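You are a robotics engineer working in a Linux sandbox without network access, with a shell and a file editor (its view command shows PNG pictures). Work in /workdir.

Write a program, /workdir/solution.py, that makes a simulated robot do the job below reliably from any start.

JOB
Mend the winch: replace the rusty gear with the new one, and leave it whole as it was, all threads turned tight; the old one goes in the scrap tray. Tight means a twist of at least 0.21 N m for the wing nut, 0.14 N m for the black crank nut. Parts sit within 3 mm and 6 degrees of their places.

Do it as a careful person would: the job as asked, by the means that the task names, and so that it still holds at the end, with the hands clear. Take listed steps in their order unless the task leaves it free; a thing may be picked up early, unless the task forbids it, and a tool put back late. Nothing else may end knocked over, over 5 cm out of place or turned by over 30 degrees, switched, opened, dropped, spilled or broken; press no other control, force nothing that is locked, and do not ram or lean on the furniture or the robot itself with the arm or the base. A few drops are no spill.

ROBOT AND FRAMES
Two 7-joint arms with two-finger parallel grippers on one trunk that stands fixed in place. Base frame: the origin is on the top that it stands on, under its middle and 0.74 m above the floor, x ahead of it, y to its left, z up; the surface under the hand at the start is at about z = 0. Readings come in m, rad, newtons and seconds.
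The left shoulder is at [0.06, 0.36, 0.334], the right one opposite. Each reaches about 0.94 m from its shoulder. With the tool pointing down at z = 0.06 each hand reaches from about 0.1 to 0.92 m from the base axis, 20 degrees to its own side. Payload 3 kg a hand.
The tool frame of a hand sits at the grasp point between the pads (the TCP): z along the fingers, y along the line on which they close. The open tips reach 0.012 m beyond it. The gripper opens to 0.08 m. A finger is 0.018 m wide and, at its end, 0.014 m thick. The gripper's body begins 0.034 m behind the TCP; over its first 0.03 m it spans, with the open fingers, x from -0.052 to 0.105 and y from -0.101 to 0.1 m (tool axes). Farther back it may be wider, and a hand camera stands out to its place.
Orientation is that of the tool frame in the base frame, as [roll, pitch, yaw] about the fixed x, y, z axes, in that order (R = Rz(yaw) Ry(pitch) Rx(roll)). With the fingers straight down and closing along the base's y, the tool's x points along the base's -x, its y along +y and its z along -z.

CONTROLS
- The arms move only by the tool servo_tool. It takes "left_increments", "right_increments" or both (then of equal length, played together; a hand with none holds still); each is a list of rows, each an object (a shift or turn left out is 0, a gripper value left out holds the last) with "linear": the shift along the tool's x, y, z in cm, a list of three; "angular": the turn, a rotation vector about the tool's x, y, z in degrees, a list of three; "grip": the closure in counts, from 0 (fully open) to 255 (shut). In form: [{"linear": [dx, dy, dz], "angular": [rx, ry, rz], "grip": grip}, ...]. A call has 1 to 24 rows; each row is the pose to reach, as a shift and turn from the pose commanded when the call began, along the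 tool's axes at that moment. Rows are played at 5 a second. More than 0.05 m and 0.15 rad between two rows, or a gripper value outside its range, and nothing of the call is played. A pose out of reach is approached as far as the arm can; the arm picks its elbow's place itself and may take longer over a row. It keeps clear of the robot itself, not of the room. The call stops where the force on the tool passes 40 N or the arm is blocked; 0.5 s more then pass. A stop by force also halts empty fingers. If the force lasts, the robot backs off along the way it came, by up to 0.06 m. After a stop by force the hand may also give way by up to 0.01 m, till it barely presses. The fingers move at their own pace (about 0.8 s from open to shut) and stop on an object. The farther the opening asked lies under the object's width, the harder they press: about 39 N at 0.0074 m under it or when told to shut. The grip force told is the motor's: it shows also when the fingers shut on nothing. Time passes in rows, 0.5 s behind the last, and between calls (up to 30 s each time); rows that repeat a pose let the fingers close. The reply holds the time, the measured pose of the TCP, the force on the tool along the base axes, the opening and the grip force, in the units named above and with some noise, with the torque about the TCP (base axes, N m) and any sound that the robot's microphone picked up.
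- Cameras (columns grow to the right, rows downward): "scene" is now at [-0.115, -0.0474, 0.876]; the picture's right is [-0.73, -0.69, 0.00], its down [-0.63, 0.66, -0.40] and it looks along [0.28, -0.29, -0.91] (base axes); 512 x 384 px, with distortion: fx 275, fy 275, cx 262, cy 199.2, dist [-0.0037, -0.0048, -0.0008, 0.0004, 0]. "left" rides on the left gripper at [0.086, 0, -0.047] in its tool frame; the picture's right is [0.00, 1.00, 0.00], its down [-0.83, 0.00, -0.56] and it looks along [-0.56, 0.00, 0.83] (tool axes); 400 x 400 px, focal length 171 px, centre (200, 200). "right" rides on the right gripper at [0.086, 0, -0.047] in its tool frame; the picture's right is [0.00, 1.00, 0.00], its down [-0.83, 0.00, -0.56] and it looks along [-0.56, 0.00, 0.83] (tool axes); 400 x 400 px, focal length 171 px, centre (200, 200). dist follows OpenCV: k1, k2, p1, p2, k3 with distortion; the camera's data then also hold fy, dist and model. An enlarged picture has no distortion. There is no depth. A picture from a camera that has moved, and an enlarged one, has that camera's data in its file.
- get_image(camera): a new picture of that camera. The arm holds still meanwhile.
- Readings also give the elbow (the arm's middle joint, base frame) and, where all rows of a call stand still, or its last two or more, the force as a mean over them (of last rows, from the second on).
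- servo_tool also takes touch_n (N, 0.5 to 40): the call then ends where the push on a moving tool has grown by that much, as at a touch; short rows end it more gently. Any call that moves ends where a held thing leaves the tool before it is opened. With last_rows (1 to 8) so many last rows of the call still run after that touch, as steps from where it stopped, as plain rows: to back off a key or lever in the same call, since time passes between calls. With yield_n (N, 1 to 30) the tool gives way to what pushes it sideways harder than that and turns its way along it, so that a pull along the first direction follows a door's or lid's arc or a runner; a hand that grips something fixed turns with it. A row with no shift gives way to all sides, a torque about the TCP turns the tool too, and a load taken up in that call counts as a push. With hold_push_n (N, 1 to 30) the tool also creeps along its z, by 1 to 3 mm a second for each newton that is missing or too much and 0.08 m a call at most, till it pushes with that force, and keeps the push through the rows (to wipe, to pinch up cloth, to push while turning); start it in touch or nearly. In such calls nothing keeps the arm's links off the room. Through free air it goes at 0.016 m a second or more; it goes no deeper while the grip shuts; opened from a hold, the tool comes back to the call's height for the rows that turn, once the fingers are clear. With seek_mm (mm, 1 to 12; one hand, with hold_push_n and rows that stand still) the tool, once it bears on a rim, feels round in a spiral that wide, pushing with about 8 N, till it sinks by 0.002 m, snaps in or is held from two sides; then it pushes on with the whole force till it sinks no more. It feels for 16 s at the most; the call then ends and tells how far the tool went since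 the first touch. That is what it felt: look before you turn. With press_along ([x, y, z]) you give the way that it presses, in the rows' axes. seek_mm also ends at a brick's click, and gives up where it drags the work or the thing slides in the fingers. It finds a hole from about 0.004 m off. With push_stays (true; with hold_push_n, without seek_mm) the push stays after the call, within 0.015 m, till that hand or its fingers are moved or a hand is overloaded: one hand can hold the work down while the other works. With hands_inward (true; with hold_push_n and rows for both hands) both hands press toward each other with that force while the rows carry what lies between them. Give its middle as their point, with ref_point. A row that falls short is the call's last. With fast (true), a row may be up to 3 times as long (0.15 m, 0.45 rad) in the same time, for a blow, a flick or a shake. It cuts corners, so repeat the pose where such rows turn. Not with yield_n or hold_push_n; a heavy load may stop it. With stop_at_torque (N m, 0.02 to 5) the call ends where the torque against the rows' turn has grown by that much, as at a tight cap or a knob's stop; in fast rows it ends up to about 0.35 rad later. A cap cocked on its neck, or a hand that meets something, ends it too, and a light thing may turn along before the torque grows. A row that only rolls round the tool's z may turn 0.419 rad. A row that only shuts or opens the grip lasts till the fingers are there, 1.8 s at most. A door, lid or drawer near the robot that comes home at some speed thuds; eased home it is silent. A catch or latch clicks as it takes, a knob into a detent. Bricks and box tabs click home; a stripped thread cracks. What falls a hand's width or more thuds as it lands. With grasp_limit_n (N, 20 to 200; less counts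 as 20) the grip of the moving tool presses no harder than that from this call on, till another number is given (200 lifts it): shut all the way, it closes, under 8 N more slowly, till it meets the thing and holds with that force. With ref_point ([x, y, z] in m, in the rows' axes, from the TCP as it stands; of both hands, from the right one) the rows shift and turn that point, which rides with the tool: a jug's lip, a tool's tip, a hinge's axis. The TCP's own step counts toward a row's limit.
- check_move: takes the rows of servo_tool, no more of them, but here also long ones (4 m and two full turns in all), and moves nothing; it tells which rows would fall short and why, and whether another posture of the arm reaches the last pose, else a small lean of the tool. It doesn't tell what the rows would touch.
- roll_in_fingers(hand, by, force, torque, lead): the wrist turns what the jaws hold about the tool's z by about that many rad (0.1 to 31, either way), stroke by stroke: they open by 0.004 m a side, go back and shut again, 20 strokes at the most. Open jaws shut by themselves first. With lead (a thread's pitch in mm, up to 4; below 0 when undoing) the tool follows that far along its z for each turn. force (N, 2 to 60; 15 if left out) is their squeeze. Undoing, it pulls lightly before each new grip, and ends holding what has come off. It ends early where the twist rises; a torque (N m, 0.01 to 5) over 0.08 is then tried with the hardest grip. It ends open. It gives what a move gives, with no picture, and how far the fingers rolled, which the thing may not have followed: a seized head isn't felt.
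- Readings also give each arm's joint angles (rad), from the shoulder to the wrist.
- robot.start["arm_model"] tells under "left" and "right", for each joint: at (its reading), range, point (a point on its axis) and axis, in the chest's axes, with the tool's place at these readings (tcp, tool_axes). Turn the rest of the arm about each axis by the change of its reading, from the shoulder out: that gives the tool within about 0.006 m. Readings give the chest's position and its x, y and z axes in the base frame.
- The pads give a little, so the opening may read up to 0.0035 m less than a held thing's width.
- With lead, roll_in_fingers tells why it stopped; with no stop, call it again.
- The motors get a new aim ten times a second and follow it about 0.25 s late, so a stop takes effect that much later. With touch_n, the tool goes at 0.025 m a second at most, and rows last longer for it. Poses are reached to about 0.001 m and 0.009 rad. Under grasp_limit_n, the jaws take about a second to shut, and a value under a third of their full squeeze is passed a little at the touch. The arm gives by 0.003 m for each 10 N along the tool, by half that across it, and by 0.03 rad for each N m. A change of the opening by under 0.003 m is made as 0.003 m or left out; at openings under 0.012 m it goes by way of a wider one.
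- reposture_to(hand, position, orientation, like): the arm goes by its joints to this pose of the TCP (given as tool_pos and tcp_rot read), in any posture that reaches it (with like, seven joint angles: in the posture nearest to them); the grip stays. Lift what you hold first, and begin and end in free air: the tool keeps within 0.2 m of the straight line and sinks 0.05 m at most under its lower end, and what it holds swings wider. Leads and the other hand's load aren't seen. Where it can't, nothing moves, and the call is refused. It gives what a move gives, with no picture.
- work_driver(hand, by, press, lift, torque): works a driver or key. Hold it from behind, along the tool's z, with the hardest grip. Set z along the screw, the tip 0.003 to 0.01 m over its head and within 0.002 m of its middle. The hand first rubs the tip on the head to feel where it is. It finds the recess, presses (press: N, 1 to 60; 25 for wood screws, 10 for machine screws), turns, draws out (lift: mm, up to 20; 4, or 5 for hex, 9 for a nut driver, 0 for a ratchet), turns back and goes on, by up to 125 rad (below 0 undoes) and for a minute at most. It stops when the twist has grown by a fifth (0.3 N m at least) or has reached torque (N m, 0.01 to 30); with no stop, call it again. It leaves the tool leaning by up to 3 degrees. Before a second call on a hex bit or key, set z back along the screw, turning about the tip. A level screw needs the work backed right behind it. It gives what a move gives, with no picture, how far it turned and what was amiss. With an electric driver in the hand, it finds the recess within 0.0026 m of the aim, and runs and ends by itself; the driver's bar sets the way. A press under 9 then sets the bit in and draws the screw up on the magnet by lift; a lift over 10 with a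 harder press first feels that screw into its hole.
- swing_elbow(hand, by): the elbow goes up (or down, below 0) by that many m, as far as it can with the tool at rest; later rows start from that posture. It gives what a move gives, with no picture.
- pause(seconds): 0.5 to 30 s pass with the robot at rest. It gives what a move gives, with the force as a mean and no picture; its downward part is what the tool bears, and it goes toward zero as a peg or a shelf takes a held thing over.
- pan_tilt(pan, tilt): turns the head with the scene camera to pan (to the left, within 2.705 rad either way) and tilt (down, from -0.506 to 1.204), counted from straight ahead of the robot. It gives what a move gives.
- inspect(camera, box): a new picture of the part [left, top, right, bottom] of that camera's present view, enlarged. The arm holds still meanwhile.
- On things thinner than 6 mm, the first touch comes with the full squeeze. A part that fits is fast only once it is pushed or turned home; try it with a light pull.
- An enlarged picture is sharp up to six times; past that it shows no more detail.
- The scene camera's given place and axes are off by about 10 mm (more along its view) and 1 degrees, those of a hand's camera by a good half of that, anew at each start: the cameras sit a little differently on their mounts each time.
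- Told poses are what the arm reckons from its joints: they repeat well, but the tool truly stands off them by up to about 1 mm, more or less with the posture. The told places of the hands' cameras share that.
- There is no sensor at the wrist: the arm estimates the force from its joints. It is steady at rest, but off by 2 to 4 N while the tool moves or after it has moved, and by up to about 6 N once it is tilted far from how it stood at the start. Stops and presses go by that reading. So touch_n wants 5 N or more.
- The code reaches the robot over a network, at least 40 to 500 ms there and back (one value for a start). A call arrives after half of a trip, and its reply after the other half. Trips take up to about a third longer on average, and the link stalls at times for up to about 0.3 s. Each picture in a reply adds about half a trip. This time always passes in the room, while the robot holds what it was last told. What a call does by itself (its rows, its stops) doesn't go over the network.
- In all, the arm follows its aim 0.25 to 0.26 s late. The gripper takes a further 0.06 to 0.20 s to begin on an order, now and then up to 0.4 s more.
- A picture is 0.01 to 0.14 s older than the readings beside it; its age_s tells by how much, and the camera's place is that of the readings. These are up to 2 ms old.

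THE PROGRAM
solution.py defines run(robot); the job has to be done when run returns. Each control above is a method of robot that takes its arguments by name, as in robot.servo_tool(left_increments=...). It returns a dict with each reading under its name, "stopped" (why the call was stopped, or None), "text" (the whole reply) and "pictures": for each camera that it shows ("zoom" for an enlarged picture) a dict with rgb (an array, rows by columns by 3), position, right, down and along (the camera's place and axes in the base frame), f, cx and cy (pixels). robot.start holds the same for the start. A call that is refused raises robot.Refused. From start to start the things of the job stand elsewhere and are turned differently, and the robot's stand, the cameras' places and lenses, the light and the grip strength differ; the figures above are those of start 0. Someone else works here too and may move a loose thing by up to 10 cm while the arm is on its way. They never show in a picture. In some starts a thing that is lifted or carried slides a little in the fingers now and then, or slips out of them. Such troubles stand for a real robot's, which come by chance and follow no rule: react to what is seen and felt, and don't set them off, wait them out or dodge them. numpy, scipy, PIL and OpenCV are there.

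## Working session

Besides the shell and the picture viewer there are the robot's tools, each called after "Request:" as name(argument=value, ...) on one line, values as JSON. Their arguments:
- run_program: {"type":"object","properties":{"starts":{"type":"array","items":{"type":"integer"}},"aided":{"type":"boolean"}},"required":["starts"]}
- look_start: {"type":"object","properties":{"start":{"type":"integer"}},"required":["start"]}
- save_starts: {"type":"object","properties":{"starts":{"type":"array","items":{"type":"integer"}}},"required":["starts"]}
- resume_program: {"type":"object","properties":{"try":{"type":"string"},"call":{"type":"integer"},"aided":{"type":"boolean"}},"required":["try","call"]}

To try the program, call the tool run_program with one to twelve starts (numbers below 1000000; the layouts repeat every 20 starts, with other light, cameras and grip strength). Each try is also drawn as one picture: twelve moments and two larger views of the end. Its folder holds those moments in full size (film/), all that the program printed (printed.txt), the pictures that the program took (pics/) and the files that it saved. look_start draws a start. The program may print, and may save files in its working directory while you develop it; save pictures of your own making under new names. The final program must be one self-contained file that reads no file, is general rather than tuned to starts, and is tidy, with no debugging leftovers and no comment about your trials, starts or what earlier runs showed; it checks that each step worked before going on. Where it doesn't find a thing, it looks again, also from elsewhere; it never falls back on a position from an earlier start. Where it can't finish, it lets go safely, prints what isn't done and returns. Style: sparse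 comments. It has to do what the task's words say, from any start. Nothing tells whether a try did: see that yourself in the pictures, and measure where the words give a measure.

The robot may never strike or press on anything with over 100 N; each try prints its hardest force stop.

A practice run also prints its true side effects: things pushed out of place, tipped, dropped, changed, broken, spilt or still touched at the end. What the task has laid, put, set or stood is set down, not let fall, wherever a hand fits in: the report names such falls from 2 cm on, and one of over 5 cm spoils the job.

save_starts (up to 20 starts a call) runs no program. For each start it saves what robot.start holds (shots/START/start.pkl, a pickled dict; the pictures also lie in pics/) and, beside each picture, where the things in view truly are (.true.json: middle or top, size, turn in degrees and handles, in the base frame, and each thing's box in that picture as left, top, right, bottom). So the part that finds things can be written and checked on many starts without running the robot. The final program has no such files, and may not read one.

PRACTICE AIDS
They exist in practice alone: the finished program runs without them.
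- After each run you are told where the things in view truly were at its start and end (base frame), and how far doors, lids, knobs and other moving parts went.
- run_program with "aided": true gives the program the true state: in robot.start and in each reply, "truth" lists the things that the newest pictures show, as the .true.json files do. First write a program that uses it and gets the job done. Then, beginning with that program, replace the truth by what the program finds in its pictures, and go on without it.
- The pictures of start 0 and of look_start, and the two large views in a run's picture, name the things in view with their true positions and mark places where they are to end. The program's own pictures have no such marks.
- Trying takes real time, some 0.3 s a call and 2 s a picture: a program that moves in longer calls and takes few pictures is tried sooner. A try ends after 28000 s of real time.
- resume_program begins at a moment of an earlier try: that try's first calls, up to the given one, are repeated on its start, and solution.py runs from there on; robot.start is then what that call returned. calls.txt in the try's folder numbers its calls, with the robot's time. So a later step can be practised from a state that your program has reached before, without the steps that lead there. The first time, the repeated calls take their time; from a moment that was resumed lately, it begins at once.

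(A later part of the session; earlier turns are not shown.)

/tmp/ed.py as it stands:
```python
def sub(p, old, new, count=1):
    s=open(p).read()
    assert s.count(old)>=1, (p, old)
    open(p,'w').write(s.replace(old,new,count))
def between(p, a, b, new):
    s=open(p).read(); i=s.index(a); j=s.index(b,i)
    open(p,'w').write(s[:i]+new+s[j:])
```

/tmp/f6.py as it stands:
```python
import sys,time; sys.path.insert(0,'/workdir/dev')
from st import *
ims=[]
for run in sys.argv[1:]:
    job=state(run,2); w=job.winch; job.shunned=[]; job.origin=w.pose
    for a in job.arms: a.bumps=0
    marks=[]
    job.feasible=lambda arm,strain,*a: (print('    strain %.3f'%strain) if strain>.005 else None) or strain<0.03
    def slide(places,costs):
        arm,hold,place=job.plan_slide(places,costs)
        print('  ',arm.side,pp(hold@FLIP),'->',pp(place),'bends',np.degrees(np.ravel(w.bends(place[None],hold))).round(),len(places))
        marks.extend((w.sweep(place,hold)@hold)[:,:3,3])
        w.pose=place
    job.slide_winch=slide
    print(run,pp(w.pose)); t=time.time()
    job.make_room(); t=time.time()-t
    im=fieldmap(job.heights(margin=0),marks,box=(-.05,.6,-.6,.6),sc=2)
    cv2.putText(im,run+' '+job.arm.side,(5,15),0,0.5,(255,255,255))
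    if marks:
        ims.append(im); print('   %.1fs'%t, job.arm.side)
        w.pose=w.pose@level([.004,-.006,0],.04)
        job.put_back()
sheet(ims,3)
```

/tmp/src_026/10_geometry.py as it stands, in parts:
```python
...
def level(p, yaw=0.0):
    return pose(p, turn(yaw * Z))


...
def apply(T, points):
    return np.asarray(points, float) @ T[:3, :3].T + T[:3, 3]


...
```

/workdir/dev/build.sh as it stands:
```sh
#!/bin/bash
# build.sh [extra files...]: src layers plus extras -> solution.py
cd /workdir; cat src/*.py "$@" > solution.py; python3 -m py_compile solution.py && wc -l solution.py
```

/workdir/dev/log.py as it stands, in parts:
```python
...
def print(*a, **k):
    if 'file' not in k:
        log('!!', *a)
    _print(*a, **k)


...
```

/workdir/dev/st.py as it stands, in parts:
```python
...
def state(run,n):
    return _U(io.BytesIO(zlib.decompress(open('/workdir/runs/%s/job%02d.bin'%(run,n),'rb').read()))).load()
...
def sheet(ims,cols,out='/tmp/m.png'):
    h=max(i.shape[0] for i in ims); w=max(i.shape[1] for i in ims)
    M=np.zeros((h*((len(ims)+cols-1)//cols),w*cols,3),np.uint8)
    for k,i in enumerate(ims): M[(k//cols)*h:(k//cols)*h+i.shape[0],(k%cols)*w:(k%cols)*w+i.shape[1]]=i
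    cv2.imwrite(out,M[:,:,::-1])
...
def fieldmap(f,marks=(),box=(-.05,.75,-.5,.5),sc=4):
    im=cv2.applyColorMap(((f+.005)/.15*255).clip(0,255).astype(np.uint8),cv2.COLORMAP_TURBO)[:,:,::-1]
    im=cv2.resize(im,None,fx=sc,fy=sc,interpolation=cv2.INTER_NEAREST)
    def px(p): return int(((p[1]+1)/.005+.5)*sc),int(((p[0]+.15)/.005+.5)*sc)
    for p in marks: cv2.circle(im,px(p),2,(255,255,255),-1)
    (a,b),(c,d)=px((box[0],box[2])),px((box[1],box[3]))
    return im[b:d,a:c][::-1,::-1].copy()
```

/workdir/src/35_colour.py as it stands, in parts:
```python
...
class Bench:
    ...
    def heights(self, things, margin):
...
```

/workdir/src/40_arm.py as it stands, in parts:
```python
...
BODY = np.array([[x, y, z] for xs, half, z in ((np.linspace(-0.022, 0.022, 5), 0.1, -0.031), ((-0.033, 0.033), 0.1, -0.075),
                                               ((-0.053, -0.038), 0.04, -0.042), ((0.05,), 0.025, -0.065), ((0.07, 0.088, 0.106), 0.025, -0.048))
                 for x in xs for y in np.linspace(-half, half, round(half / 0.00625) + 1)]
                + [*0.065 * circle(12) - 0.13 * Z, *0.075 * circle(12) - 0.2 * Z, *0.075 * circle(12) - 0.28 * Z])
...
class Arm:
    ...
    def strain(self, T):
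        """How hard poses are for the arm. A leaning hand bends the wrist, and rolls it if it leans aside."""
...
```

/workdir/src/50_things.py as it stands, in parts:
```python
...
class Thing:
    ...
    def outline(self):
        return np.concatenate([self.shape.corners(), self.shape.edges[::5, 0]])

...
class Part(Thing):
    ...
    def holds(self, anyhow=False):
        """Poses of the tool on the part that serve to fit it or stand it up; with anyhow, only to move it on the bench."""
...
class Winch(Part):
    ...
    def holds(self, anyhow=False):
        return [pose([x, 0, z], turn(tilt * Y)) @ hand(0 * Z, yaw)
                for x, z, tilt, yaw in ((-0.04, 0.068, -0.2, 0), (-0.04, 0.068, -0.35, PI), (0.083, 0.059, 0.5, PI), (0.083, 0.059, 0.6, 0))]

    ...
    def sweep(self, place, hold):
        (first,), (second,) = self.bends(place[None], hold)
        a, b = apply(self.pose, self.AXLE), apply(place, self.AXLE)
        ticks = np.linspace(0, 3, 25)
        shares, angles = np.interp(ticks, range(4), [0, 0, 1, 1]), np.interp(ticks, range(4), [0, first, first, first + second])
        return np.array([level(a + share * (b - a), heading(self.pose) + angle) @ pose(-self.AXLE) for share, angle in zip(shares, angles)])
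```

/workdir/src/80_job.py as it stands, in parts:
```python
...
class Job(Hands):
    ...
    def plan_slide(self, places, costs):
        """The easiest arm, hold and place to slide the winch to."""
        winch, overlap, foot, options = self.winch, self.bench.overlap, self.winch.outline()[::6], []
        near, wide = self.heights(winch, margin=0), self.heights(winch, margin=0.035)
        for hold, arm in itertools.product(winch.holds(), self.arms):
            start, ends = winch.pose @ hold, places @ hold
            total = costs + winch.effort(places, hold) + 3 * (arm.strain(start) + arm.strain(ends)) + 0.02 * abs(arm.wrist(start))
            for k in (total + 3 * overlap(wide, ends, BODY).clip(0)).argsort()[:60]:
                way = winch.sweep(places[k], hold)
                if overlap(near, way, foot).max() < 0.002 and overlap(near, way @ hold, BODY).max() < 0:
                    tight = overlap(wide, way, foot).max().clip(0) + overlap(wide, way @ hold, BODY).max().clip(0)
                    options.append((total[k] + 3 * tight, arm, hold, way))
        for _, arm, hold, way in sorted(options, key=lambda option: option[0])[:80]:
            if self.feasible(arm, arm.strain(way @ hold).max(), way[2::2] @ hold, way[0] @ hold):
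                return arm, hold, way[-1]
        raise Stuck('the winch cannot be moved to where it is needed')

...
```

```bash
cd /workdir && time python3 /tmp/f6.py 030_start120 035_start161 026_start102 035_start163 035_start164 029_start105 030_start126 030_start127 031_start128 030_start129 026_start110 035_start171 026_start112 035_start173 035_start174 030_start135 026_start116 035_start177 035_start178 031_start139 2>&1 | cut -c1-170
```

```text
030_start120 [199.7 -169.3 -0.0] yaw -135.7 lean 0.0
   left [-40.0 0.0 68.0] yaw 0.0 lean 11.5 -> [274.7 -94.3 -0.0] yaw -135.7 lean 0.0 bends [ 0. -0.] 8918
   1.1s left
   left [-40.0 0.0 68.0] yaw 0.0 lean 11.5 -> [199.7 -169.3 -0.0] yaw -132.9 lean 0.0 bends [0. 1.] 125
035_start161 [261.8 -225.5 -0.0] yaw -56.9 lean 0.0
   left [-40.0 0.0 68.0] yaw 180.0 lean 20.1 -> [249.3 -163.0 -0.0] yaw -56.9 lean 0.0 bends [-0.  0.] 10829
   1.2s left
   left [-40.0 0.0 68.0] yaw 180.0 lean 20.1 -> [259.0 -221.3 -0.0] yaw -54.0 lean 0.0 bends [-0.  1.] 125
026_start102 [312.4 -315.6 0.0] yaw -78.9 lean 0.0
   left [-40.0 0.0 68.0] yaw 0.0 lean 11.5 -> [362.4 -290.6 0.0] yaw -78.9 lean 0.0 bends [-0.  0.] 12090
   1.3s right
   left [-40.0 0.0 68.0] yaw 0.0 lean 11.5 -> [312.4 -315.6 0.0] yaw -76.1 lean 0.0 bends [-0.  1.] 125
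035_start163 [294.1 166.5 -0.0] yaw -24.1 lean 0.0
    strain 0.064
    strain 0.064
    strain 0.064
    strain 0.064
    strain 0.064
    strain 0.064
    strain 0.064
    strain 0.064
    strain 0.064
    strain 0.064
   right [83.0 0.0 59.0] yaw 180.0 lean 28.6 -> [319.1 154.0 -0.0] yaw -24.1 lean 0.0 bends [-2.  2.] 12974
   1.4s right
   right [83.0 0.0 59.0] yaw 180.0 lean 28.6 -> [290.0 157.3 -0.0] yaw -24.1 lean 0.0 bends [-4.  1.] 125
035_start164 [262.8 214.7 -0.0] yaw -107.2 lean 0.0
    strain 0.057
    strain 0.083
    strain 0.047
    strain 0.055
    strain 0.035
    strain 0.063
    strain 0.062
    strain 0.028
   right [-40.0 0.0 68.0] yaw 180.0 lean 20.1 -> [225.3 89.7 -0.0] yaw -107.2 lean 0.0 bends [ 0. -0.] 10998
   1.2s right
    strain 0.036
    strain 0.027
   left [83.0 0.0 59.0] yaw 0.0 lean 34.4 -> [258.0 216.2 -0.0] yaw -107.2 lean 0.0 bends [-4.  1.] 125
Traceback (most recent call last):
  File "/tmp/f6.py", line 5, in <module>
    job=state(run,2); w=job.winch; job.shunned=[]; job.origin=w.pose
  File "/workdir/dev/st.py", line 8, in state
    return _U(io.BytesIO(zlib.decompress(open('/workdir/runs/%s/job%02d.bin'%(run,n),'rb').read()))).load()
                                         ~~~~^^^^^^^^^^^^^^^^^^^^^^^^^^^^^^^^^^^^^^^^^^^^^
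FileNotFoundError: [Errno 2] No such file or directory: '/workdir/runs/029_start105/job02.bin'
real	0m8.664s
user	0m8.227s
sys	0m0.571s
```

```bash
cd /workdir && for l in $(seq 0 19); do for r in $(ls -d runs/*/ | sort -r); do n=${r##*start}; n=${n%/}; if [ $((10#$n % 20)) = $l ] && [ -f $r/job02.bin ] && grep -q "step 2 make_room" $r/log.txt; then echo -n "$(basename $r) "; break; fi; done; done; echo; ls runs | tail -60 | tr '\n' ' '
```

```text
030_start120 035_start161 026_start102 035_start163 035_start164 026_start105 030_start126 030_start127 031_start128 030_start129 026_start110 035_start171 026_start112 035_start173 035_start174 030_start135 026_start116 035_start177 035_start178 031_start139 
021_start6 021_start7 022_start10 022_start12 022_start16 022_start5 023_start12 023_start16 024_start12 025_start10 025_start12 025_start16 025_start21 025_start23 025_start5 026_start102 026_start105 026_start107 026_start110 026_start112 026_start116 027_start105 028_start105 029_start105 030_start120 030_start126 030_start127 030_start129 030_start135 030_start138 031_start121 031_start123 031_start124 031_start128 031_start131 031_start133 031_start134 031_start137 031_start138 031_start139 032_start131 033_start131 034_start141 034_start144 034_start153 034_start154 034_start157 034_start158 035_start161 035_start163 035_start164 035_start171 035_start173 035_start174 035_start177 035_start178 036_start173 037_start171 038_start171 039_start171 
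```

```bash
cd /workdir && time python3 /tmp/f6.py 026_start105 030_start126 030_start127 031_start128 030_start129 026_start110 035_start171 026_start112 035_start173 035_start174 030_start135 026_start116 035_start177 035_start178 031_start139 2>&1 | cut -c1-170 | uniq -c
```

```text
      1 026_start105 [337.7 194.9 -0.0] yaw -93.9 lean 0.0
      1 030_start126 [211.9 -199.3 -0.0] yaw -114.6 lean 0.0
      1    left [-40.0 0.0 68.0] yaw 0.0 lean 11.5 -> [299.4 -124.3 -0.0] yaw -114.6 lean 0.0 bends [-0.  0.] 9035
      1    1.1s left
      1    left [-40.0 0.0 68.0] yaw 0.0 lean 11.5 -> [211.9 -199.3 -0.0] yaw -111.8 lean 0.0 bends [-0.  1.] 125
      1 030_start127 [324.0 105.8 -0.0] yaw -76.4 lean 0.0
      1 031_start128 [316.6 -209.6 -0.0] yaw -95.0 lean 0.0
      1 030_start129 [289.2 94.3 -0.0] yaw -82.6 lean 0.0
      1 026_start110 [338.8 50.3 -0.0] yaw -20.9 lean 0.0
      1 035_start171 [235.4 116.6 -0.0] yaw -56.8 lean 0.0
      1    left [83.0 0.0 59.0] yaw 0.0 lean 34.4 -> [260.4 79.1 -0.0] yaw -56.8 lean 0.0 bends [ 0. -0.] 11297
      1    1.2s right
      1    left [83.0 0.0 59.0] yaw 0.0 lean 34.4 -> [227.0 111.1 -0.0] yaw -56.8 lean 0.0 bends [-1. -1.] 125
      1 026_start112 [238.6 16.0 -0.0] yaw -75.3 lean 0.0
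      1 035_start173 [214.4 85.4 -0.0] yaw -80.5 lean 0.0
      1    left [83.0 0.0 59.0] yaw 0.0 lean 34.4 -> [214.4 72.9 -0.0] yaw -80.5 lean 0.0 bends [-10.  10.] 10829
      1    1.1s right
      1 035_start174 [279.6 262.0 -0.0] yaw -96.5 lean 0.0
     14     strain 0.059
      1     strain 0.153
      8     strain 0.059
      1     strain 0.138
      2     strain 0.059
      1     strain 0.157
      1     strain 0.059
      1     strain 0.138
      1     strain 0.145
      1     strain 0.175
      4     strain 0.059
      2     strain 0.085
      1     strain 0.059
      1     strain 0.085
      1     strain 0.059
     10     strain 0.085
      1     strain 0.059
      8     strain 0.085
      1     strain 0.052
      2     strain 0.085
      1     strain 0.050
      3     strain 0.085
      1     strain 0.059
      7     strain 0.085
      1     strain 0.048
      2     strain 0.085
      1     strain 0.059
      1     strain 0.085
      1     strain 0.074
      1 Traceback (most recent call last):
      1   File "/tmp/f6.py", line 16, in <module>
      1     job.make_room(); t=time.time()-t
      1     ~~~~~~~~~~~~~^^
      1   File "/workdir/src/80_job.py", line 58, in make_room
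      1     self.slide_winch(places, costs)
      1     ~~~~~~~~~~~~~~~~^^^^^^^^^^^^^^^
      1   File "/tmp/f6.py", line 10, in slide
      1     arm,hold,place=job.plan_slide(places,costs)
      1                    ~~~~~~~~~~~~~~^^^^^^^^^^^^^^
      1   File "/workdir/src/80_job.py", line 26, in plan_slide
      1     raise Stuck('the winch cannot be moved to where it is needed')
      1 st.Stuck: the winch cannot be moved to where it is needed
real	0m5.966s
user	0m5.749s
sys	0m0.380s
```

```bash
cd /workdir && grep -A12 -E "== step (2|16)" runs/035_start174/log.txt | grep -E "==|plan |check_move" | cut -c1-200; grep -A12 -E "== step (2|16)" runs/035_start164/log.txt | grep -E "==|plan |check_move" | cut -c1-200;  grep -A14 -E "== step (2|16)" runs/035_start163/log.txt | grep -E "==|plan |check_move" | cut -c1-200; python3 /tmp/f6.py 030_start135 026_start116 035_start177 035_start178 031_start139 2>&1 | cut -c1-170 | uniq -c
```

```text
== step 2 make_room after call 32
  #34 check_move right=22 right hand would fall short: row 9, 10, 11, 12, 13, 14 (row 9: the arm would meet the other arm; short by 0.06 m and 0.035 rad; another posture of the arm reach
  #35 check_move right=22 right hand would fall short: row 9, 10, 11, 12, 13, 14 (row 9: the arm would meet the other arm; short by 0.06 m and 0.035 rad; another posture of the arm reach
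  #36 check_move right=22 right hand would fall short: row 9, 10, 11, 12, 13, 14 (row 9: the arm would meet the other arm; short by 0.06 m and 0.035 rad; another posture of the arm reach
  #37 check_move right=22 right hand would fall short: row 9, 10, 11, 12, 13, 14 (row 9: the arm would meet the other arm; short by 0.06 m and 0.035 rad; another posture of the arm reach
  #38 check_move right=22 right hand would fall short: row 9, 10, 11, 12, 13, 14 (row 9: the arm would meet the other arm; short by 0.06 m and 0.035 rad; another posture of the arm reach
     plan ('right', '[83.0 0.0 59.0] yaw 180.0 lean 28.6', '[317.1 174.5 -0.0] yaw -85.0 lean 0.0')
== step 16 put_back after call 628
     plan ('right', '[83.0 0.0 59.0] yaw 180.0 lean 28.6', '[290.1 265.8 -0.0] yaw -96.5 lean 0.0')
== step 2 make_room after call 31
  #32 check_move left_=22 every row is in reach
     plan ('left', '[83.0 0.0 59.0] yaw 0.0 lean 34.4', '[212.8 52.2 -0.0] yaw -95.8 lean 0.0')
== step 2 make_room after call 31
     plan ('left', '[83.0 0.0 59.0] yaw 0.0 lean 34.4', '[331.6 129.0 -0.0] yaw -35.6 lean 0.0')
== step 16 put_back after call 667
     plan ('left', '[83.0 0.0 59.0] yaw 0.0 lean 34.4', '[291.8 166.8 0.5] yaw -27.2 lean 0.0')
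      1 030_start135 [247.6 -123.9 0.0] yaw -86.9 lean 0.0
      1    right [-40.0 0.0 68.0] yaw 180.0 lean 20.1 -> [260.1 -111.4 -0.0] yaw -86.9 lean 0.0 bends [-0.  0.] 11739
      1    1.3s left
      1 026_start116 [304.2 73.7 -0.0] yaw -117.5 lean 0.0
      1 035_start177 [296.1 178.7 0.0] yaw -73.1 lean 0.0
      1    left [83.0 0.0 59.0] yaw 0.0 lean 34.4 -> [308.6 141.2 0.0] yaw -73.1 lean 0.0 bends [ 1. -1.] 12857
      1    1.4s right
      1    left [83.0 0.0 59.0] yaw 0.0 lean 34.4 -> [286.5 175.8 0.0] yaw -73.1 lean 0.0 bends [-0. -2.] 125
      1 035_start178 [120.4 -144.0 -0.0] yaw -10.4 lean 0.0
      1     strain 0.041
      1     strain 0.046
      1     strain 0.041
      2     strain 0.150
      1     strain 0.026
      1    right [83.0 0.0 59.0] yaw 180.0 lean 28.6 -> [257.9 106.0 -0.0] yaw 46.8 lean 0.0 bends [56.  1.] 6006
      1    0.8s right
      1     strain 0.034
      1     strain 0.036
      1     strain 0.035
      1     strain 0.036
      2     strain 0.037
      1     strain 0.035
      1     strain 0.033
      1     strain 0.037
      1     strain 0.034
      1     strain 0.036
      2     strain 0.035
      1     strain 0.034
      1     strain 0.036
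      1     strain 0.034
      1     strain 0.035
      2     strain 0.036
      1     strain 0.037
      1     strain 0.035
      1     strain 0.036
      1     strain 0.037
      1     strain 0.035
      1     strain 0.034
      1     strain 0.036
      2     strain 0.035
      1     strain 0.034
      2     strain 0.035
      2     strain 0.036
      1     strain 0.033
      1     strain 0.038
      1     strain 0.036
      1     strain 0.035
      1     strain 0.034
      3     strain 0.036
      1     strain 0.037
      1     strain 0.035
      4     strain 0.033
      1     strain 0.034
     32     strain 0.033
      1 Traceback (most recent call last):
      1   File "/tmp/f6.py", line 22, in <module>
      1     job.put_back()
      1     ~~~~~~~~~~~~^^
      1   File "/workdir/src/80_job.py", line 65, in put_back
      1     self.slide_winch(np.array([self.origin @ level([x, y, 0], yaw) for x, y, yaw in misses]), abs(misses) @ [3, 3, 0.3])
      1     ~~~~~~~~~~~~~~~~^^^^^^^^^^^^^^^^^^^^^^^^^^^^^^^^^^^^^^^^^^^^^^^^^^^^^^^^^^^^^^^^^^^^^^^^^^^^^^^^^^^^^^^^^^^^^^^^^^^^
      1   File "/tmp/f6.py", line 10, in slide
      1     arm,hold,place=job.plan_slide(places,costs)
      1                    ~~~~~~~~~~~~~~^^^^^^^^^^^^^^
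      1   File "/workdir/src/80_job.py", line 26, in plan_slide
      1     raise Stuck('the winch cannot be moved to where it is needed')
      1 st.Stuck: the winch cannot be moved to where it is needed
```

```bash
cd /workdir && cat > /tmp/f7.py <<'E'
import sys,time; sys.path.insert(0,'/workdir/dev')
from st import *
ims=[]
for run,place,side,h in (('035_start174',level([.3171,.1745,0],np.radians(-85)),0,2),('035_start164',level([.2128,.0522,0],np.radians(-95.8)),1,3),('035_start163',level([.3316,.129,0],np.radians(-35.6)),1,3)):
    job=state(run,2); w=job.winch; arm=job.arms[side]; hold=w.holds()[h]
    way=w.sweep(place,hold); near=job.heights(w,margin=0); ov=job.bench.overlap
    print(run,arm.strain(way@hold)[::4], ov(near,way,w.outline()[::6]).max(), ov(near,way@hold,BODY)[::4])
    marks=list(apply(way[0]@hold,BODY))
    ims.append(fieldmap(job.heights(margin=0),marks,box=(-.05,.7,-.3,.6),sc=3))
sheet(ims,3)
E
python3 /tmp/f7.py
```

```text
035_start174 [0.0101 0.0071 0.     0.0047 0.0111 0.0171 0.0221] -0.007292826233751804 [-0.0508 -0.0508 -0.0508 -0.0508 -0.0042 -0.0375 -0.022 ]
035_start164 [0.     0.0062 0.0185 0.0502 0.0574 0.0226 0.0103] -0.007289275458906783 [-0.0642 -0.0642 -0.0642 -0.0642 -0.0642 -0.0642 -0.0642]
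035_start163 [0. 0. 0. 0. 0. 0. 0.] -0.0072815684198646 [-0.0642 -0.0642 -0.0642 -0.0366  0.0208 -0.0086 -0.0492]
```

View /tmp/m.png

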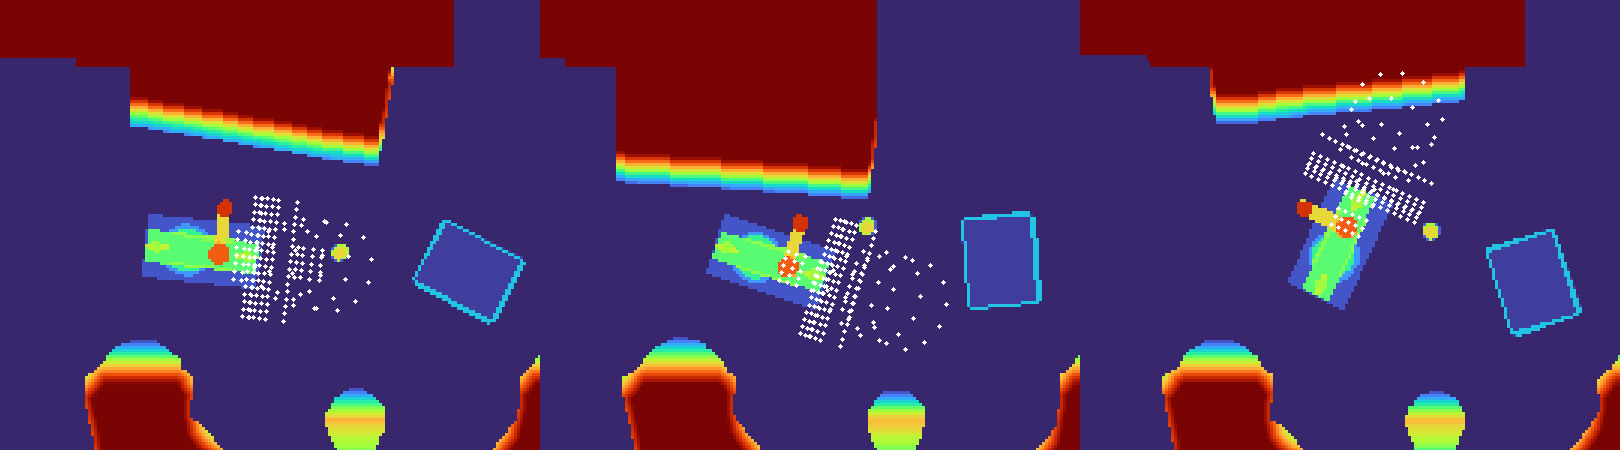

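```bash
cd /workdir && python3 - <<'E'
import sys; sys.path.insert(0,'/tmp')
from ed import *
sub('src/80_job.py',"options.append((total[k] + 3 * tight, arm, hold, way))","options.append((total[k] + 3 * (tight + arm.strain(way @ hold).max()), arm, hold, way))")
E
sed -i 's/strain<0.03/strain<0.04/' /tmp/f6.py
python3 /tmp/f6.py 035_start163 035_start164 035_start174 035_start177 035_start178 031_start139 2>&1 | cut -c1-170 | uniq -c
```

```text
      1 035_start163 [294.1 166.5 -0.0] yaw -24.1 lean 0.0
      1    right [83.0 0.0 59.0] yaw 180.0 lean 28.6 -> [319.1 154.0 -0.0] yaw -24.1 lean 0.0 bends [-2.  2.] 12974
      1    1.5s right
      1    right [83.0 0.0 59.0] yaw 180.0 lean 28.6 -> [290.0 157.3 -0.0] yaw -24.1 lean 0.0 bends [-4.  1.] 125
      1 035_start164 [262.8 214.7 -0.0] yaw -107.2 lean 0.0
      1     strain 0.035
      1    left [83.0 0.0 59.0] yaw 0.0 lean 34.4 -> [225.3 64.7 -0.0] yaw -95.8 lean 0.0 bends [-3. 15.] 10998
      1    1.2s right
      1     strain 0.029
      1    left [83.0 0.0 59.0] yaw 0.0 lean 34.4 -> [253.3 217.6 -0.0] yaw -101.5 lean 0.0 bends [-13.   5.] 125
      1 035_start174 [279.6 262.0 -0.0] yaw -96.5 lean 0.0
      2     strain 0.059
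      1    left [83.0 0.0 59.0] yaw 0.0 lean 34.4 -> [317.1 199.5 -0.0] yaw -85.0 lean 0.0 bends [ 24. -12.] 11141
      1    1.3s right
      1    left [83.0 0.0 59.0] yaw 0.0 lean 34.4 -> [279.6 262.0 -0.0] yaw -96.5 lean 0.0 bends [  1. -15.] 125
      1 035_start177 [296.1 178.7 0.0] yaw -73.1 lean 0.0
      1    left [83.0 0.0 59.0] yaw 0.0 lean 34.4 -> [308.6 141.2 0.0] yaw -73.1 lean 0.0 bends [ 1. -1.] 12857
      1    1.5s right
      1    left [83.0 0.0 59.0] yaw 0.0 lean 34.4 -> [286.5 175.8 0.0] yaw -73.1 lean 0.0 bends [-0. -2.] 125
      1 035_start178 [120.4 -144.0 -0.0] yaw -10.4 lean 0.0
      2     strain 0.041
      1     strain 0.046
      1     strain 0.026
      1    right [83.0 0.0 59.0] yaw 180.0 lean 28.6 -> [257.9 106.0 -0.0] yaw 46.8 lean 0.0 bends [56.  1.] 6006
      1    0.9s right
      1     strain 0.034
      1    left [83.0 0.0 59.0] yaw 180.0 lean 28.6 -> [121.3 -139.1 -0.0] yaw -10.4 lean 0.0 bends [ -7. -53.] 125
      1 031_start139 [204.7 -65.9 -0.0] yaw -148.3 lean 0.0
      1    left [-40.0 0.0 68.0] yaw 0.0 lean 11.5 -> [242.2 -65.9 -0.0] yaw -148.3 lean 0.0 bends [-0.  0.] 10556
      1    1.4s left
      1    left [-40.0 0.0 68.0] yaw 0.0 lean 11.5 -> [204.7 -65.9 -0.0] yaw -145.5 lean 0.0 bends [-0.  1.] 125
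```

```bash
cd /workdir && dev/build.sh dev/log.py
```

```text
2015 solution.py
```

Request:
run_program(starts=[200,202,203,204,205,206,207,214,216,218], aided=true)

```text
start 200: the program ran to its end; ended at 1186 s after 693 calls; force stops 0; side effects: none; picture: runs/040_start200/film.png
truly, at the start (base frame, m): winch frame middle [0.201, -0.168, 0.055], turned -136.0 degrees; new gear middle [0.354, -0.372, 0.044], turned -142.0 degrees; winch cover plate middle [0.201, -0.168, 0.06], turned -136.0 degrees; winch crank middle [0.204, -0.214, 0.106], turned -136.0 degrees; wing nut middle [0.146, -0.221, 0.067], turned -136.0 degrees; black crank nut middle [0.18, -0.188, 0.108], turned -136.0 degrees; winch scrap top [0.384, -0.506, 0.004], turned -118.0 degrees; leaflet middle [0.597, -0.23, 0.133], turned -87.0 degrees; scrap tray middle [0.384, -0.506, 0.018], turned -118.0 degrees; oil can middle [0.63, 0.18, 0.093], turned -75.0 degrees; wire brush middle [0.62, -0.72, 0.02], turned -98.0 degrees
truly, at the end (base frame, m): winch frame middle [0.204, -0.161, 0.055], turned -136.0 degrees; new gear middle [0.183, -0.181, 0.056], turned -137.0 degrees; winch cover plate middle [0.204, -0.161, 0.06], turned -136.0 degrees; winch crank middle [0.207, -0.207, 0.106], turned -137.0 degrees; wing nut middle [0.258, -0.108, 0.067], turned -41.0 degrees; black crank nut middle [0.183, -0.181, 0.108], turned 35.0 degrees; rusty gear middle [0.382, -0.505, 0.048], turned -178.0 degrees; winch scrap top [0.384, -0.506, 0.004], turned -118.0 degrees; scrap tray middle [0.384, -0.506, 0.018], turned -118.0 degrees; oil can middle [0.63, 0.18, 0.093], turned -75.0 degrees
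solution.py:566: RuntimeWarning: overflow encountered in multiply
  field = (self.CELL * np.maximum(2 * depth * strange, 2.8 * behind) - 0.0005).clip(None, 0.27).astype(np.float32)
The winch is mended.
steps 17

start 202: the program ran to its end; ended at 1656 s after 842 calls; force stops 0; side effects: none; picture: runs/040_start202/film.png
truly, at the start (base frame, m): winch frame middle [0.313, -0.315, 0.055], turned -79.0 degrees; new gear middle [0.402, -0.164, 0.044], turned 113.0 degrees; winch cover plate middle [0.313, -0.315, 0.06], turned -79.0 degrees; winch crank middle [0.353, -0.337, 0.106], turned -79.0 degrees; wing nut middle [0.298, -0.24, 0.067], turned -79.0 degrees; wing nut middle [0.327, -0.39, 0.067], turned -79.0 degrees; black crank nut middle [0.318, -0.344, 0.108], turned -79.0 degrees; rusty gear middle [0.318, -0.343, 0.056], turned -79.0 degrees; leaflet middle [0.594, -0.271, 0.133], turned -92.0 degrees; scrap tray middle [0.232, -0.55, 0.018], turned -71.0 degrees; oil can middle [0.63, 0.18, 0.093], turned -75.0 degrees
truly, at the end (base frame, m): winch frame middle [0.316, -0.308, 0.055], turned -76.0 degrees; new gear middle [0.323, -0.336, 0.056], turned 102.0 degrees; winch cover plate middle [0.316, -0.308, 0.06], turned -76.0 degrees; winch crank middle [0.358, -0.329, 0.106], turned -79.0 degrees; wing nut middle [0.298, -0.234, 0.067], turned -64.0 degrees; wing nut middle [0.335, -0.382, 0.067], turned 94.0 degrees; black crank nut middle [0.324, -0.336, 0.108], turned -67.0 degrees; rusty gear middle [0.253, -0.566, 0.048], turned -162.0 degrees; winch scrap top [0.232, -0.55, 0.004], turned -71.0 degrees; scrap tray middle [0.232, -0.55, 0.018], turned -71.0 degrees; oil can middle [0.63, 0.18, 0.093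], turned -75.0 degrees
solution.py:566: RuntimeWarning: overflow encountered in multiply
  field = (self.CELL * np.maximum(2 * depth * strange, 2.8 * behind) - 0.0005).clip(None, 0.27).astype(np.float32)
Trying again: the wing nut slipped out of the fingers
Trying again: the fingers missed the wing nut
Trying again: the winch is not where it was
Trying again: the wing nut is not where it was
The winch is mended.
steps 17

start 203: the program ran to its end; ended at 1670 s after 867 calls; force stops 0; side effects: none; picture: runs/040_start203/film.png
truly, at the start (base frame, m): winch frame middle [0.294, 0.166, 0.055], turned -24.0 degrees; new gear middle [0.313, 0.014, 0.044], turned 132.0 degrees; winch cover plate middle [0.294, 0.166, 0.06], turned -24.0 degrees; winch crank middle [0.335, 0.187, 0.106], turned -24.0 degrees; black crank nut middle [0.321, 0.154, 0.108], turned -24.0 degrees; rusty gear middle [0.321, 0.155, 0.056], turned -24.0 degrees; winch scrap top [0.23, -0.154, 0.004], turned -162.0 degrees; leaflet middle [0.599, 0.17, 0.133], turned -84.0 degrees; oil can middle [0.63, 0.58, 0.093], turned -75.0 degrees
truly, at the end (base frame, m): winch frame middle [0.294, 0.156, 0.055], turned -22.0 degrees; new gear middle [0.321, 0.145, 0.056], turned 36.0 degrees; winch cover plate middle [0.294, 0.156, 0.06], turned -23.0 degrees; winch crank middle [0.336, 0.177, 0.106], turned -25.0 degrees; wing nut middle [0.224, 0.185, 0.067], turned -54.0 degrees; wing nut middle [0.364, 0.128, 0.067], turned -15.0 degrees; black crank nut middle [0.321, 0.145, 0.108], turned -11.0 degrees; rusty gear middle [0.245, -0.134, 0.048], turned -42.0 degrees; winch scrap top [0.23, -0.154, 0.004], turned -162.0 degrees; wire brush middle [0.62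, -0.32, 0.02], turned -98.0 degrees; leaflet middle [0.599, 0.17, 0.133], turned -84.0 degrees; scrap tray middle [0.23, -0.154, 0.018], turned -162.0 degrees
solution.py:566: RuntimeWarning: overflow encountered in multiply
  field = (self.CELL * np.maximum(2 * depth * strange, 2.8 * behind) - 0.0005).clip(None, 0.27).astype(np.float32)
Trying again: the new gear slipped out of the fingers
Trying again: the winch is not where it was
Stopped: the winch is lost. Not done: put the winch back, clear the hands.
steps 16

start 204: the program ran to its end; ended at 1041 s after 603 calls; force stops 0; side effects: none; picture: runs/040_start204/film.png
truly, at the start (base frame, m): winch frame middle [0.263, 0.213, 0.055], turned -107.0 degrees; new gear middle [0.321, 0.057, 0.044], turned 31.0 degrees; winch cover plate middle [0.263, 0.213, 0.06], turned -107.0 degrees; winch crank middle [0.288, 0.175, 0.106], turned -107.0 degrees; wing nut middle [0.286, 0.286, 0.067], turned -107.0 degrees; wing nut middle [0.24, 0.141, 0.067], turned -107.0 degrees; black crank nut middle [0.254, 0.185, 0.108], turned -107.0 degrees; winch scrap top [0.263, -0.165, 0.004], turned -174.0 degrees; leaflet middle [0.473, 0.249, 0.133], turned -94.0 degrees; oil can middle [0.63, 0.58, 0.093], turned -75.0 degrees; scrap tray middle [0.263, -0.165, 0.018], turned -174.0 degrees
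truly, at the end (base frame, m): winch frame middle [0.208, 0.064, 0.055], turned -96.0 degrees; new gear middle [0.205, 0.034, 0.056], turned 143.0 degrees; winch cover plate middle [0.207, 0.064, 0.06], turned -96.0 degrees; winch crank middle [0.501, -0.237, 0.024], turned -119.0 degrees; wing nut middle [0.215, 0.139, 0.068], turned -5.0 degrees; wing nut middle [0.2, -0.012, 0.067], turned -60.0 degrees; black crank nut middle [0.47, -0.099, 0.008], turned 155.0 degrees; rusty gear middle [0.284, -0.147, 0.048], turned -114.0 degrees; scrap tray middle [0.263, -0.165, 0.018], turned -174.0 degrees; leaflet middle [0.473, 0.249, 0.133], turned -94.0 degrees; oil can middle [0.63, 0.58, 0.093], turned -75.0 degrees
solution.py:566: RuntimeWarning: overflow encountered in multiply
  field = (self.CELL * np.maximum(2 * depth * strange, 2.8 * behind) - 0.0005).clip(None, 0.27).astype(np.float32)
Trying again: the right arm fell short
Trying again: the right arm fell short
Trying again: the right arm fell short
Trying again: the right arm fell short
Trying again: the right arm fell short
Trying again: the right arm fell short
Trying again: the right arm fell short
Trying again: the right arm fell short
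Stopped: too many setbacks. Not done: fit the crank, fit the black nut, put the winch back, clear the hands.
steps 14

start 205: the program ran to its end; ended at 1331 s after 612 calls; force stops 0; side effects: none; picture: runs/040_start205/film.png
truly, at the start (base frame, m): winch frame middle [0.337, 0.196, 0.055], turned -95.0 degrees; new gear middle [0.358, 0.058, 0.044], turned 88.0 degrees; winch cover plate middle [0.337, 0.196, 0.06], turned -95.0 degrees; winch crank middle [0.37, 0.164, 0.106], turned -95.0 degrees; wing nut middle [0.343, 0.272, 0.067], turned -95.0 degrees; wing nut middle [0.331, 0.12, 0.067], turned -95.0 degrees; black crank nut middle [0.334, 0.167, 0.108], turned -95.0 degrees; rusty gear middle [0.335, 0.167, 0.056], turned -95.0 degrees; winch scrap top [0.291, -0.176, 0.004], turned -85.0 degrees; leaflet middle [0.557, 0.156, 0.133], turned -86.0 degrees; oil can middle [0.63, 0.58, 0.093], turned -75.0 degrees
truly, at the end (base frame, m): winch frame middle [0.337, 0.196, 0.055], turned -95.0 degrees; new gear middle [0.334, 0.167, 0.056], turned 84.0 degrees; winch cover plate middle [0.337, 0.196, 0.06], turned -95.0 degrees; winch crank middle [0.369, 0.163, 0.106], turned -96.0 degrees; wing nut middle [0.343, 0.271, 0.067], turned -9.0 degrees; wing nut middle [0.331, 0.12, 0.067], turned -11.0 degrees; black crank nut middle [0.334, 0.167, 0.108], turned 80.0 degrees; rusty gear middle [0.305, -0.176, 0.048], turned -114.0 degrees; winch scrap top [0.291, -0.176, 0.004], turned -85.0 degrees; wire brush middle [0.62, -0.32, 0.02], turned -98.0 degrees; scrap tray middle [0.291, -0.176, 0.018], turned -85.0 degrees; oil can middle [0.63, 0.58, 0.093], turned -75.0 degrees
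solution.py:566: RuntimeWarning: overflow encountered in multiply
  field = (self.CELL * np.maximum(2 * depth * strange, 2.8 * behind) - 0.0005).clip(None, 0.27).astype(np.float32)
The winch is mended.
steps 17

start 206: the program ran to its end; ended at 1439 s after 667 calls; force stops 0; side effects: none; picture: runs/040_start206/film.png
truly, at the start (base frame, m): winch frame middle [0.212, -0.198, 0.055], turned -115.0 degrees; new gear middle [0.437, -0.259, 0.044], turned -150.0 degrees; winch cover plate middle [0.212, -0.198, 0.06], turned -115.0 degrees; winch crank middle [0.232, -0.239, 0.106], turned -115.0 degrees; wing nut middle [0.18, -0.267, 0.067], turned -115.0 degrees; black crank nut middle [0.2, -0.224, 0.108], turned -115.0 degrees; winch scrap top [0.329, -0.464, 0.004], turned -132.0 degrees; leaflet middle [0.617, -0.241, 0.133], turned -89.0 degrees; scrap tray middle [0.329, -0.464, 0.018], turned -132.0 degrees; oil can middle [0.63, 0.18, 0.093], turned -75.0 degrees; wire brush middle [0.62, -0.72, 0.02], turned -98.0 degrees
truly, at the end (base frame, m): winch frame middle [0.216, -0.193, 0.055], turned -115.0 degrees; new gear middle [0.204, -0.22, 0.056], turned -176.0 degrees; winch cover plate middle [0.217, -0.194, 0.06], turned -115.0 degrees; winch crank middle [0.235, -0.236, 0.106], turned -117.0 degrees; wing nut middle [0.248, -0.124, 0.067], turned -36.0 degrees; black crank nut middle [0.204, -0.22, 0.108], turned -107.0 degrees; rusty gear middle [0.353, -0.457, 0.048], turned 168.0 degrees; winch scrap top [0.329, -0.464, 0.004], turned -132.0 degrees; scrap tray middle [0.329, -0.464, 0.018], turned -132.0 degrees; oil can middle [0.63, 0.18, 0.093], turned -75.0 degrees
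solution.py:566: RuntimeWarning: overflow encountered in multiply
  field = (self.CELL * np.maximum(2 * depth * strange, 2.8 * behind) - 0.0005).clip(None, 0.27).astype(np.float32)
The winch is mended.
steps 17

start 207: the program ran to its end; ended at 1596 s after 760 calls; force stops 0; side effects: none; picture: runs/040_start207/film.png
truly, at the start (base frame, m): winch frame middle [0.324, 0.105, 0.055], turned -76.0 degrees; new gear middle [0.181, -0.246, 0.044], turned -129.0 degrees; winch cover plate middle [0.324, 0.105, 0.06], turned -76.0 degrees; winch crank middle [0.365, 0.085, 0.106], turned -76.0 degrees; wing nut middle [0.342, 0.031, 0.067], turned -76.0 degrees; black crank nut middle [0.331, 0.077, 0.108], turned -76.0 degrees; winch scrap top [0.317, -0.123, 0.004], turned 164.0 degrees; oil can middle [0.63, 0.38, 0.093], turned -75.0 degrees; leaflet middle [0.556, -0.039, 0.133], turned -83.0 degrees
truly, at the end (base frame, m): winch frame middle [0.324, 0.105, 0.055], turned -76.0 degrees; new gear middle [0.331, 0.076, 0.056], turned -138.0 degrees; winch cover plate middle [0.325, 0.105, 0.06], turned -77.0 degrees; winch crank middle [0.365, 0.083, 0.106], turned -79.0 degrees; wing nut middle [0.306, 0.178, 0.067], turned -5.0 degrees; wing nut middle [0.342, 0.031, 0.067], turned -39.0 degrees; black crank nut middle [0.331, 0.076, 0.108], turned -73.0 degrees; rusty gear middle [0.317, -0.123, 0.048], turned -77.0 degrees; winch scrap top [0.317, -0.123, 0.004], turned 164.0 degrees; oil can middle [0.63, 0.38, 0.093], turned -75.0 degrees; wire brush middle [0.62, -0.52, 0.02], turned -98.0 degrees
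solution.py:566: RuntimeWarning: overflow encountered in multiply
  field = (self.CELL * np.maximum(2 * depth * strange, 2.8 * behind) - 0.0005).clip(None, 0.27).astype(np.float32)
Trying again: the new gear slipped out of the fingers
Trying again: the new gear does not go home
The winch is mended.
steps 17

start 214: the program ran to its end; ended at 1225 s after 700 calls; force stops 0; side effects: none; picture: runs/040_start214/film.png
truly, at the start (base frame, m): winch frame middle [0.28, 0.259, 0.055], turned -96.0 degrees; new gear middle [0.279, 0.032, 0.044], turned -66.0 degrees; winch cover plate middle [0.28, 0.259, 0.06], turned -96.0 degrees; winch crank middle [0.312, 0.226, 0.106], turned -96.0 degrees; wing nut middle [0.288, 0.335, 0.067], turned -96.0 degrees; black crank nut middle [0.277, 0.23, 0.108], turned -96.0 degrees; rusty gear middle [0.277, 0.23, 0.056], turned -96.0 degrees; winch scrap top [0.246, -0.18, 0.004], turned -118.0 degrees; leaflet middle [0.545, 0.157, 0.133], turned -99.0 degrees; oil can middle [0.63, 0.58, 0.093], turned -75.0 degrees
truly, at the end (base frame, m): winch frame middle [0.294, 0.257, 0.055], turned -96.0 degrees; new gear middle [0.291, 0.228, 0.056], turned -38.0 degrees; winch cover plate middle [0.294, 0.257, 0.06], turned -96.0 degrees; winch crank middle [0.326, 0.222, 0.106], turned -99.0 degrees; wing nut middle [0.303, 0.332, 0.067], turned -19.0 degrees; wing nut middle [0.286, 0.181, 0.067], turned -23.0 degrees; black crank nut middle [0.291, 0.228, 0.108], turned -85.0 degrees; rusty gear middle [0.27, -0.166, 0.048], turned -118.0 degrees; winch scrap top [0.246, -0.18, 0.004], turned -118.0 degrees; wire brush middle [0.62, -0.32, 0.02], turned -98.0 degrees; scrap tray middle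 [0.246, -0.18, 0.018], turned -118.0 degrees; oil can middle [0.63, 0.58, 0.093], turned -75.0 degrees
solution.py:566: RuntimeWarning: overflow encountered in multiply
  field = (self.CELL * np.maximum(2 * depth * strange, 2.8 * behind) - 0.0005).clip(None, 0.27).astype(np.float32)
The winch is mended.
steps 17

start 216: the program ran to its end; ended at 1325 s after 743 calls; force stops 1, the hardest at 62 N; side effects: none; picture: runs/040_start216/film.png
truly, at the start (base frame, m): winch frame middle [0.305, 0.074, 0.055], turned -118.0 degrees; new gear middle [0.255, -0.175, 0.044], turned -40.0 degrees; winch cover plate middle [0.305, 0.074, 0.06], turned -118.0 degrees; winch crank middle [0.323, 0.032, 0.106], turned -118.0 degrees; wing nut middle [0.34, 0.141, 0.067], turned -118.0 degrees; wing nut middle [0.27, 0.007, 0.067], turned -118.0 degrees; black crank nut middle [0.292, 0.048, 0.108], turned -118.0 degrees; winch scrap top [0.112, -0.153, 0.004], turned -169.0 degrees; leaflet middle [0.589, -0.09, 0.133], turned -81.0 degrees; oil can middle [0.63, 0.38, 0.093], turned -75.0 degrees
truly, at the end (base frame, m): winch frame middle [0.301, 0.073, 0.055], turned -118.0 degrees; new gear middle [0.287, 0.048, 0.056], turned -60.0 degrees; winch cover plate middle [0.302, 0.073, 0.06], turned -118.0 degrees; winch crank middle [0.318, 0.029, 0.106], turned -122.0 degrees; wing nut middle [0.337, 0.14, 0.067], turned -35.0 degrees; wing nut middle [0.265, 0.006, 0.067], turned -42.0 degrees; black crank nut middle [0.287, 0.047, 0.108], turned 56.0 degrees; rusty gear middle [0.13, -0.134, 0.048], turned -169.0 degrees; winch scrap top [0.112, -0.153, 0.004], turned -169.0 degrees; oil can middle [0.63, 0.38, 0.093], turned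 -75.0 degrees; wire brush middle [0.62, -0.52, 0.02], turned -98.0 degrees
solution.py:566: RuntimeWarning: overflow encountered in multiply
  field = (self.CELL * np.maximum(2 * depth * strange, 2.8 * behind) - 0.0005).clip(None, 0.27).astype(np.float32)
Trying again: the crank slipped out of the fingers
Trying again: the fingers missed the wing nut
Trying again: the fingers came down on something beside the wing nut
Trying again: the fingers came down on something beside the wing nut
Trying again: the fingers came down on something beside the wing nut
Trying again: the fingers came down on something beside the wing nut
The winch is mended.
steps 17

start 218: the program ran to its end; ended at 531 s after 231 calls; force stops 0; side effects: none; picture: runs/040_start218/film.png
truly, at the start (base frame, m): winch frame middle [0.121, -0.142, 0.055], turned -10.0 degrees; new gear middle [0.236, -0.359, 0.044], turned 143.0 degrees; winch cover plate middle [0.121, -0.142, 0.06], turned -10.0 degrees; winch crank middle [0.156, -0.113, 0.106], turned -10.0 degrees; wing nut middle [0.047, -0.128, 0.067], turned -10.0 degrees; wing nut middle [0.196, -0.156, 0.067], turned -10.0 degrees; black crank nut middle [0.15, -0.147, 0.108], turned -10.0 degrees; leaflet middle [0.413, -0.246, 0.133], turned -95.0 degrees; scrap tray middle [0.181, -0.545, 0.018], turned -83.0 degrees; oil can middle [0.48, 0.13, 0.093], turned -75.0 degrees; wire brush middle [0.47, -0.77, 0.02], turned -98.0 degrees
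truly, at the end (base frame, m): winch frame middle [0.257, 0.099, 0.055], turned 46.0 degrees; new gear middle [0.236, -0.359, 0.044], turned 143.0 degrees; winch cover plate middle [0.257, 0.099, 0.06], turned 46.0 degrees; winch crank middle [0.271, -0.086, 0.024], turned 0.0 degrees; wing nut middle [0.205, 0.044, 0.067], turned 46.0 degrees; wing nut middle [0.411, 0.101, 0.007], turned 105.0 degrees; black crank nut middle [0.21, -0.059, 0.008], turned -59.0 degrees; rusty gear middle [0.278, 0.12, 0.056], turned 47.0 degrees; oil can middle [0.48, 0.131, 0.093], turned -75.0 degrees; leaflet middle [0.413, -0.246, 0.133], turned -95.0 degrees
solution.py:566: RuntimeWarning: overflow encountered in multiply
  field = (self.CELL * np.maximum(2 * depth * strange, 2.8 * behind) - 0.0005).clip(None, 0.27).astype(np.float32)
Trying again: it found no way there; nothing moved
Trying again: it found no way there; nothing moved
Trying again: it found no way there; nothing moved
Trying again: it found no way there; nothing moved
Trying again: it found no way there; nothing moved
Trying again: it found no way there; nothing moved
Trying again: it found no way there; nothing moved
Trying again: it found no way there; nothing moved
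Stopped: too many setbacks. Not done: take the wing nut off, take the wing nut off, take the cover plate off, scrap the rusty gear, fit the new gear, fit the cover plate, fit the wing nut, fit the wing nut, fit the crank, fit the black nut, put the winch back, clear the hands.
steps 6
```

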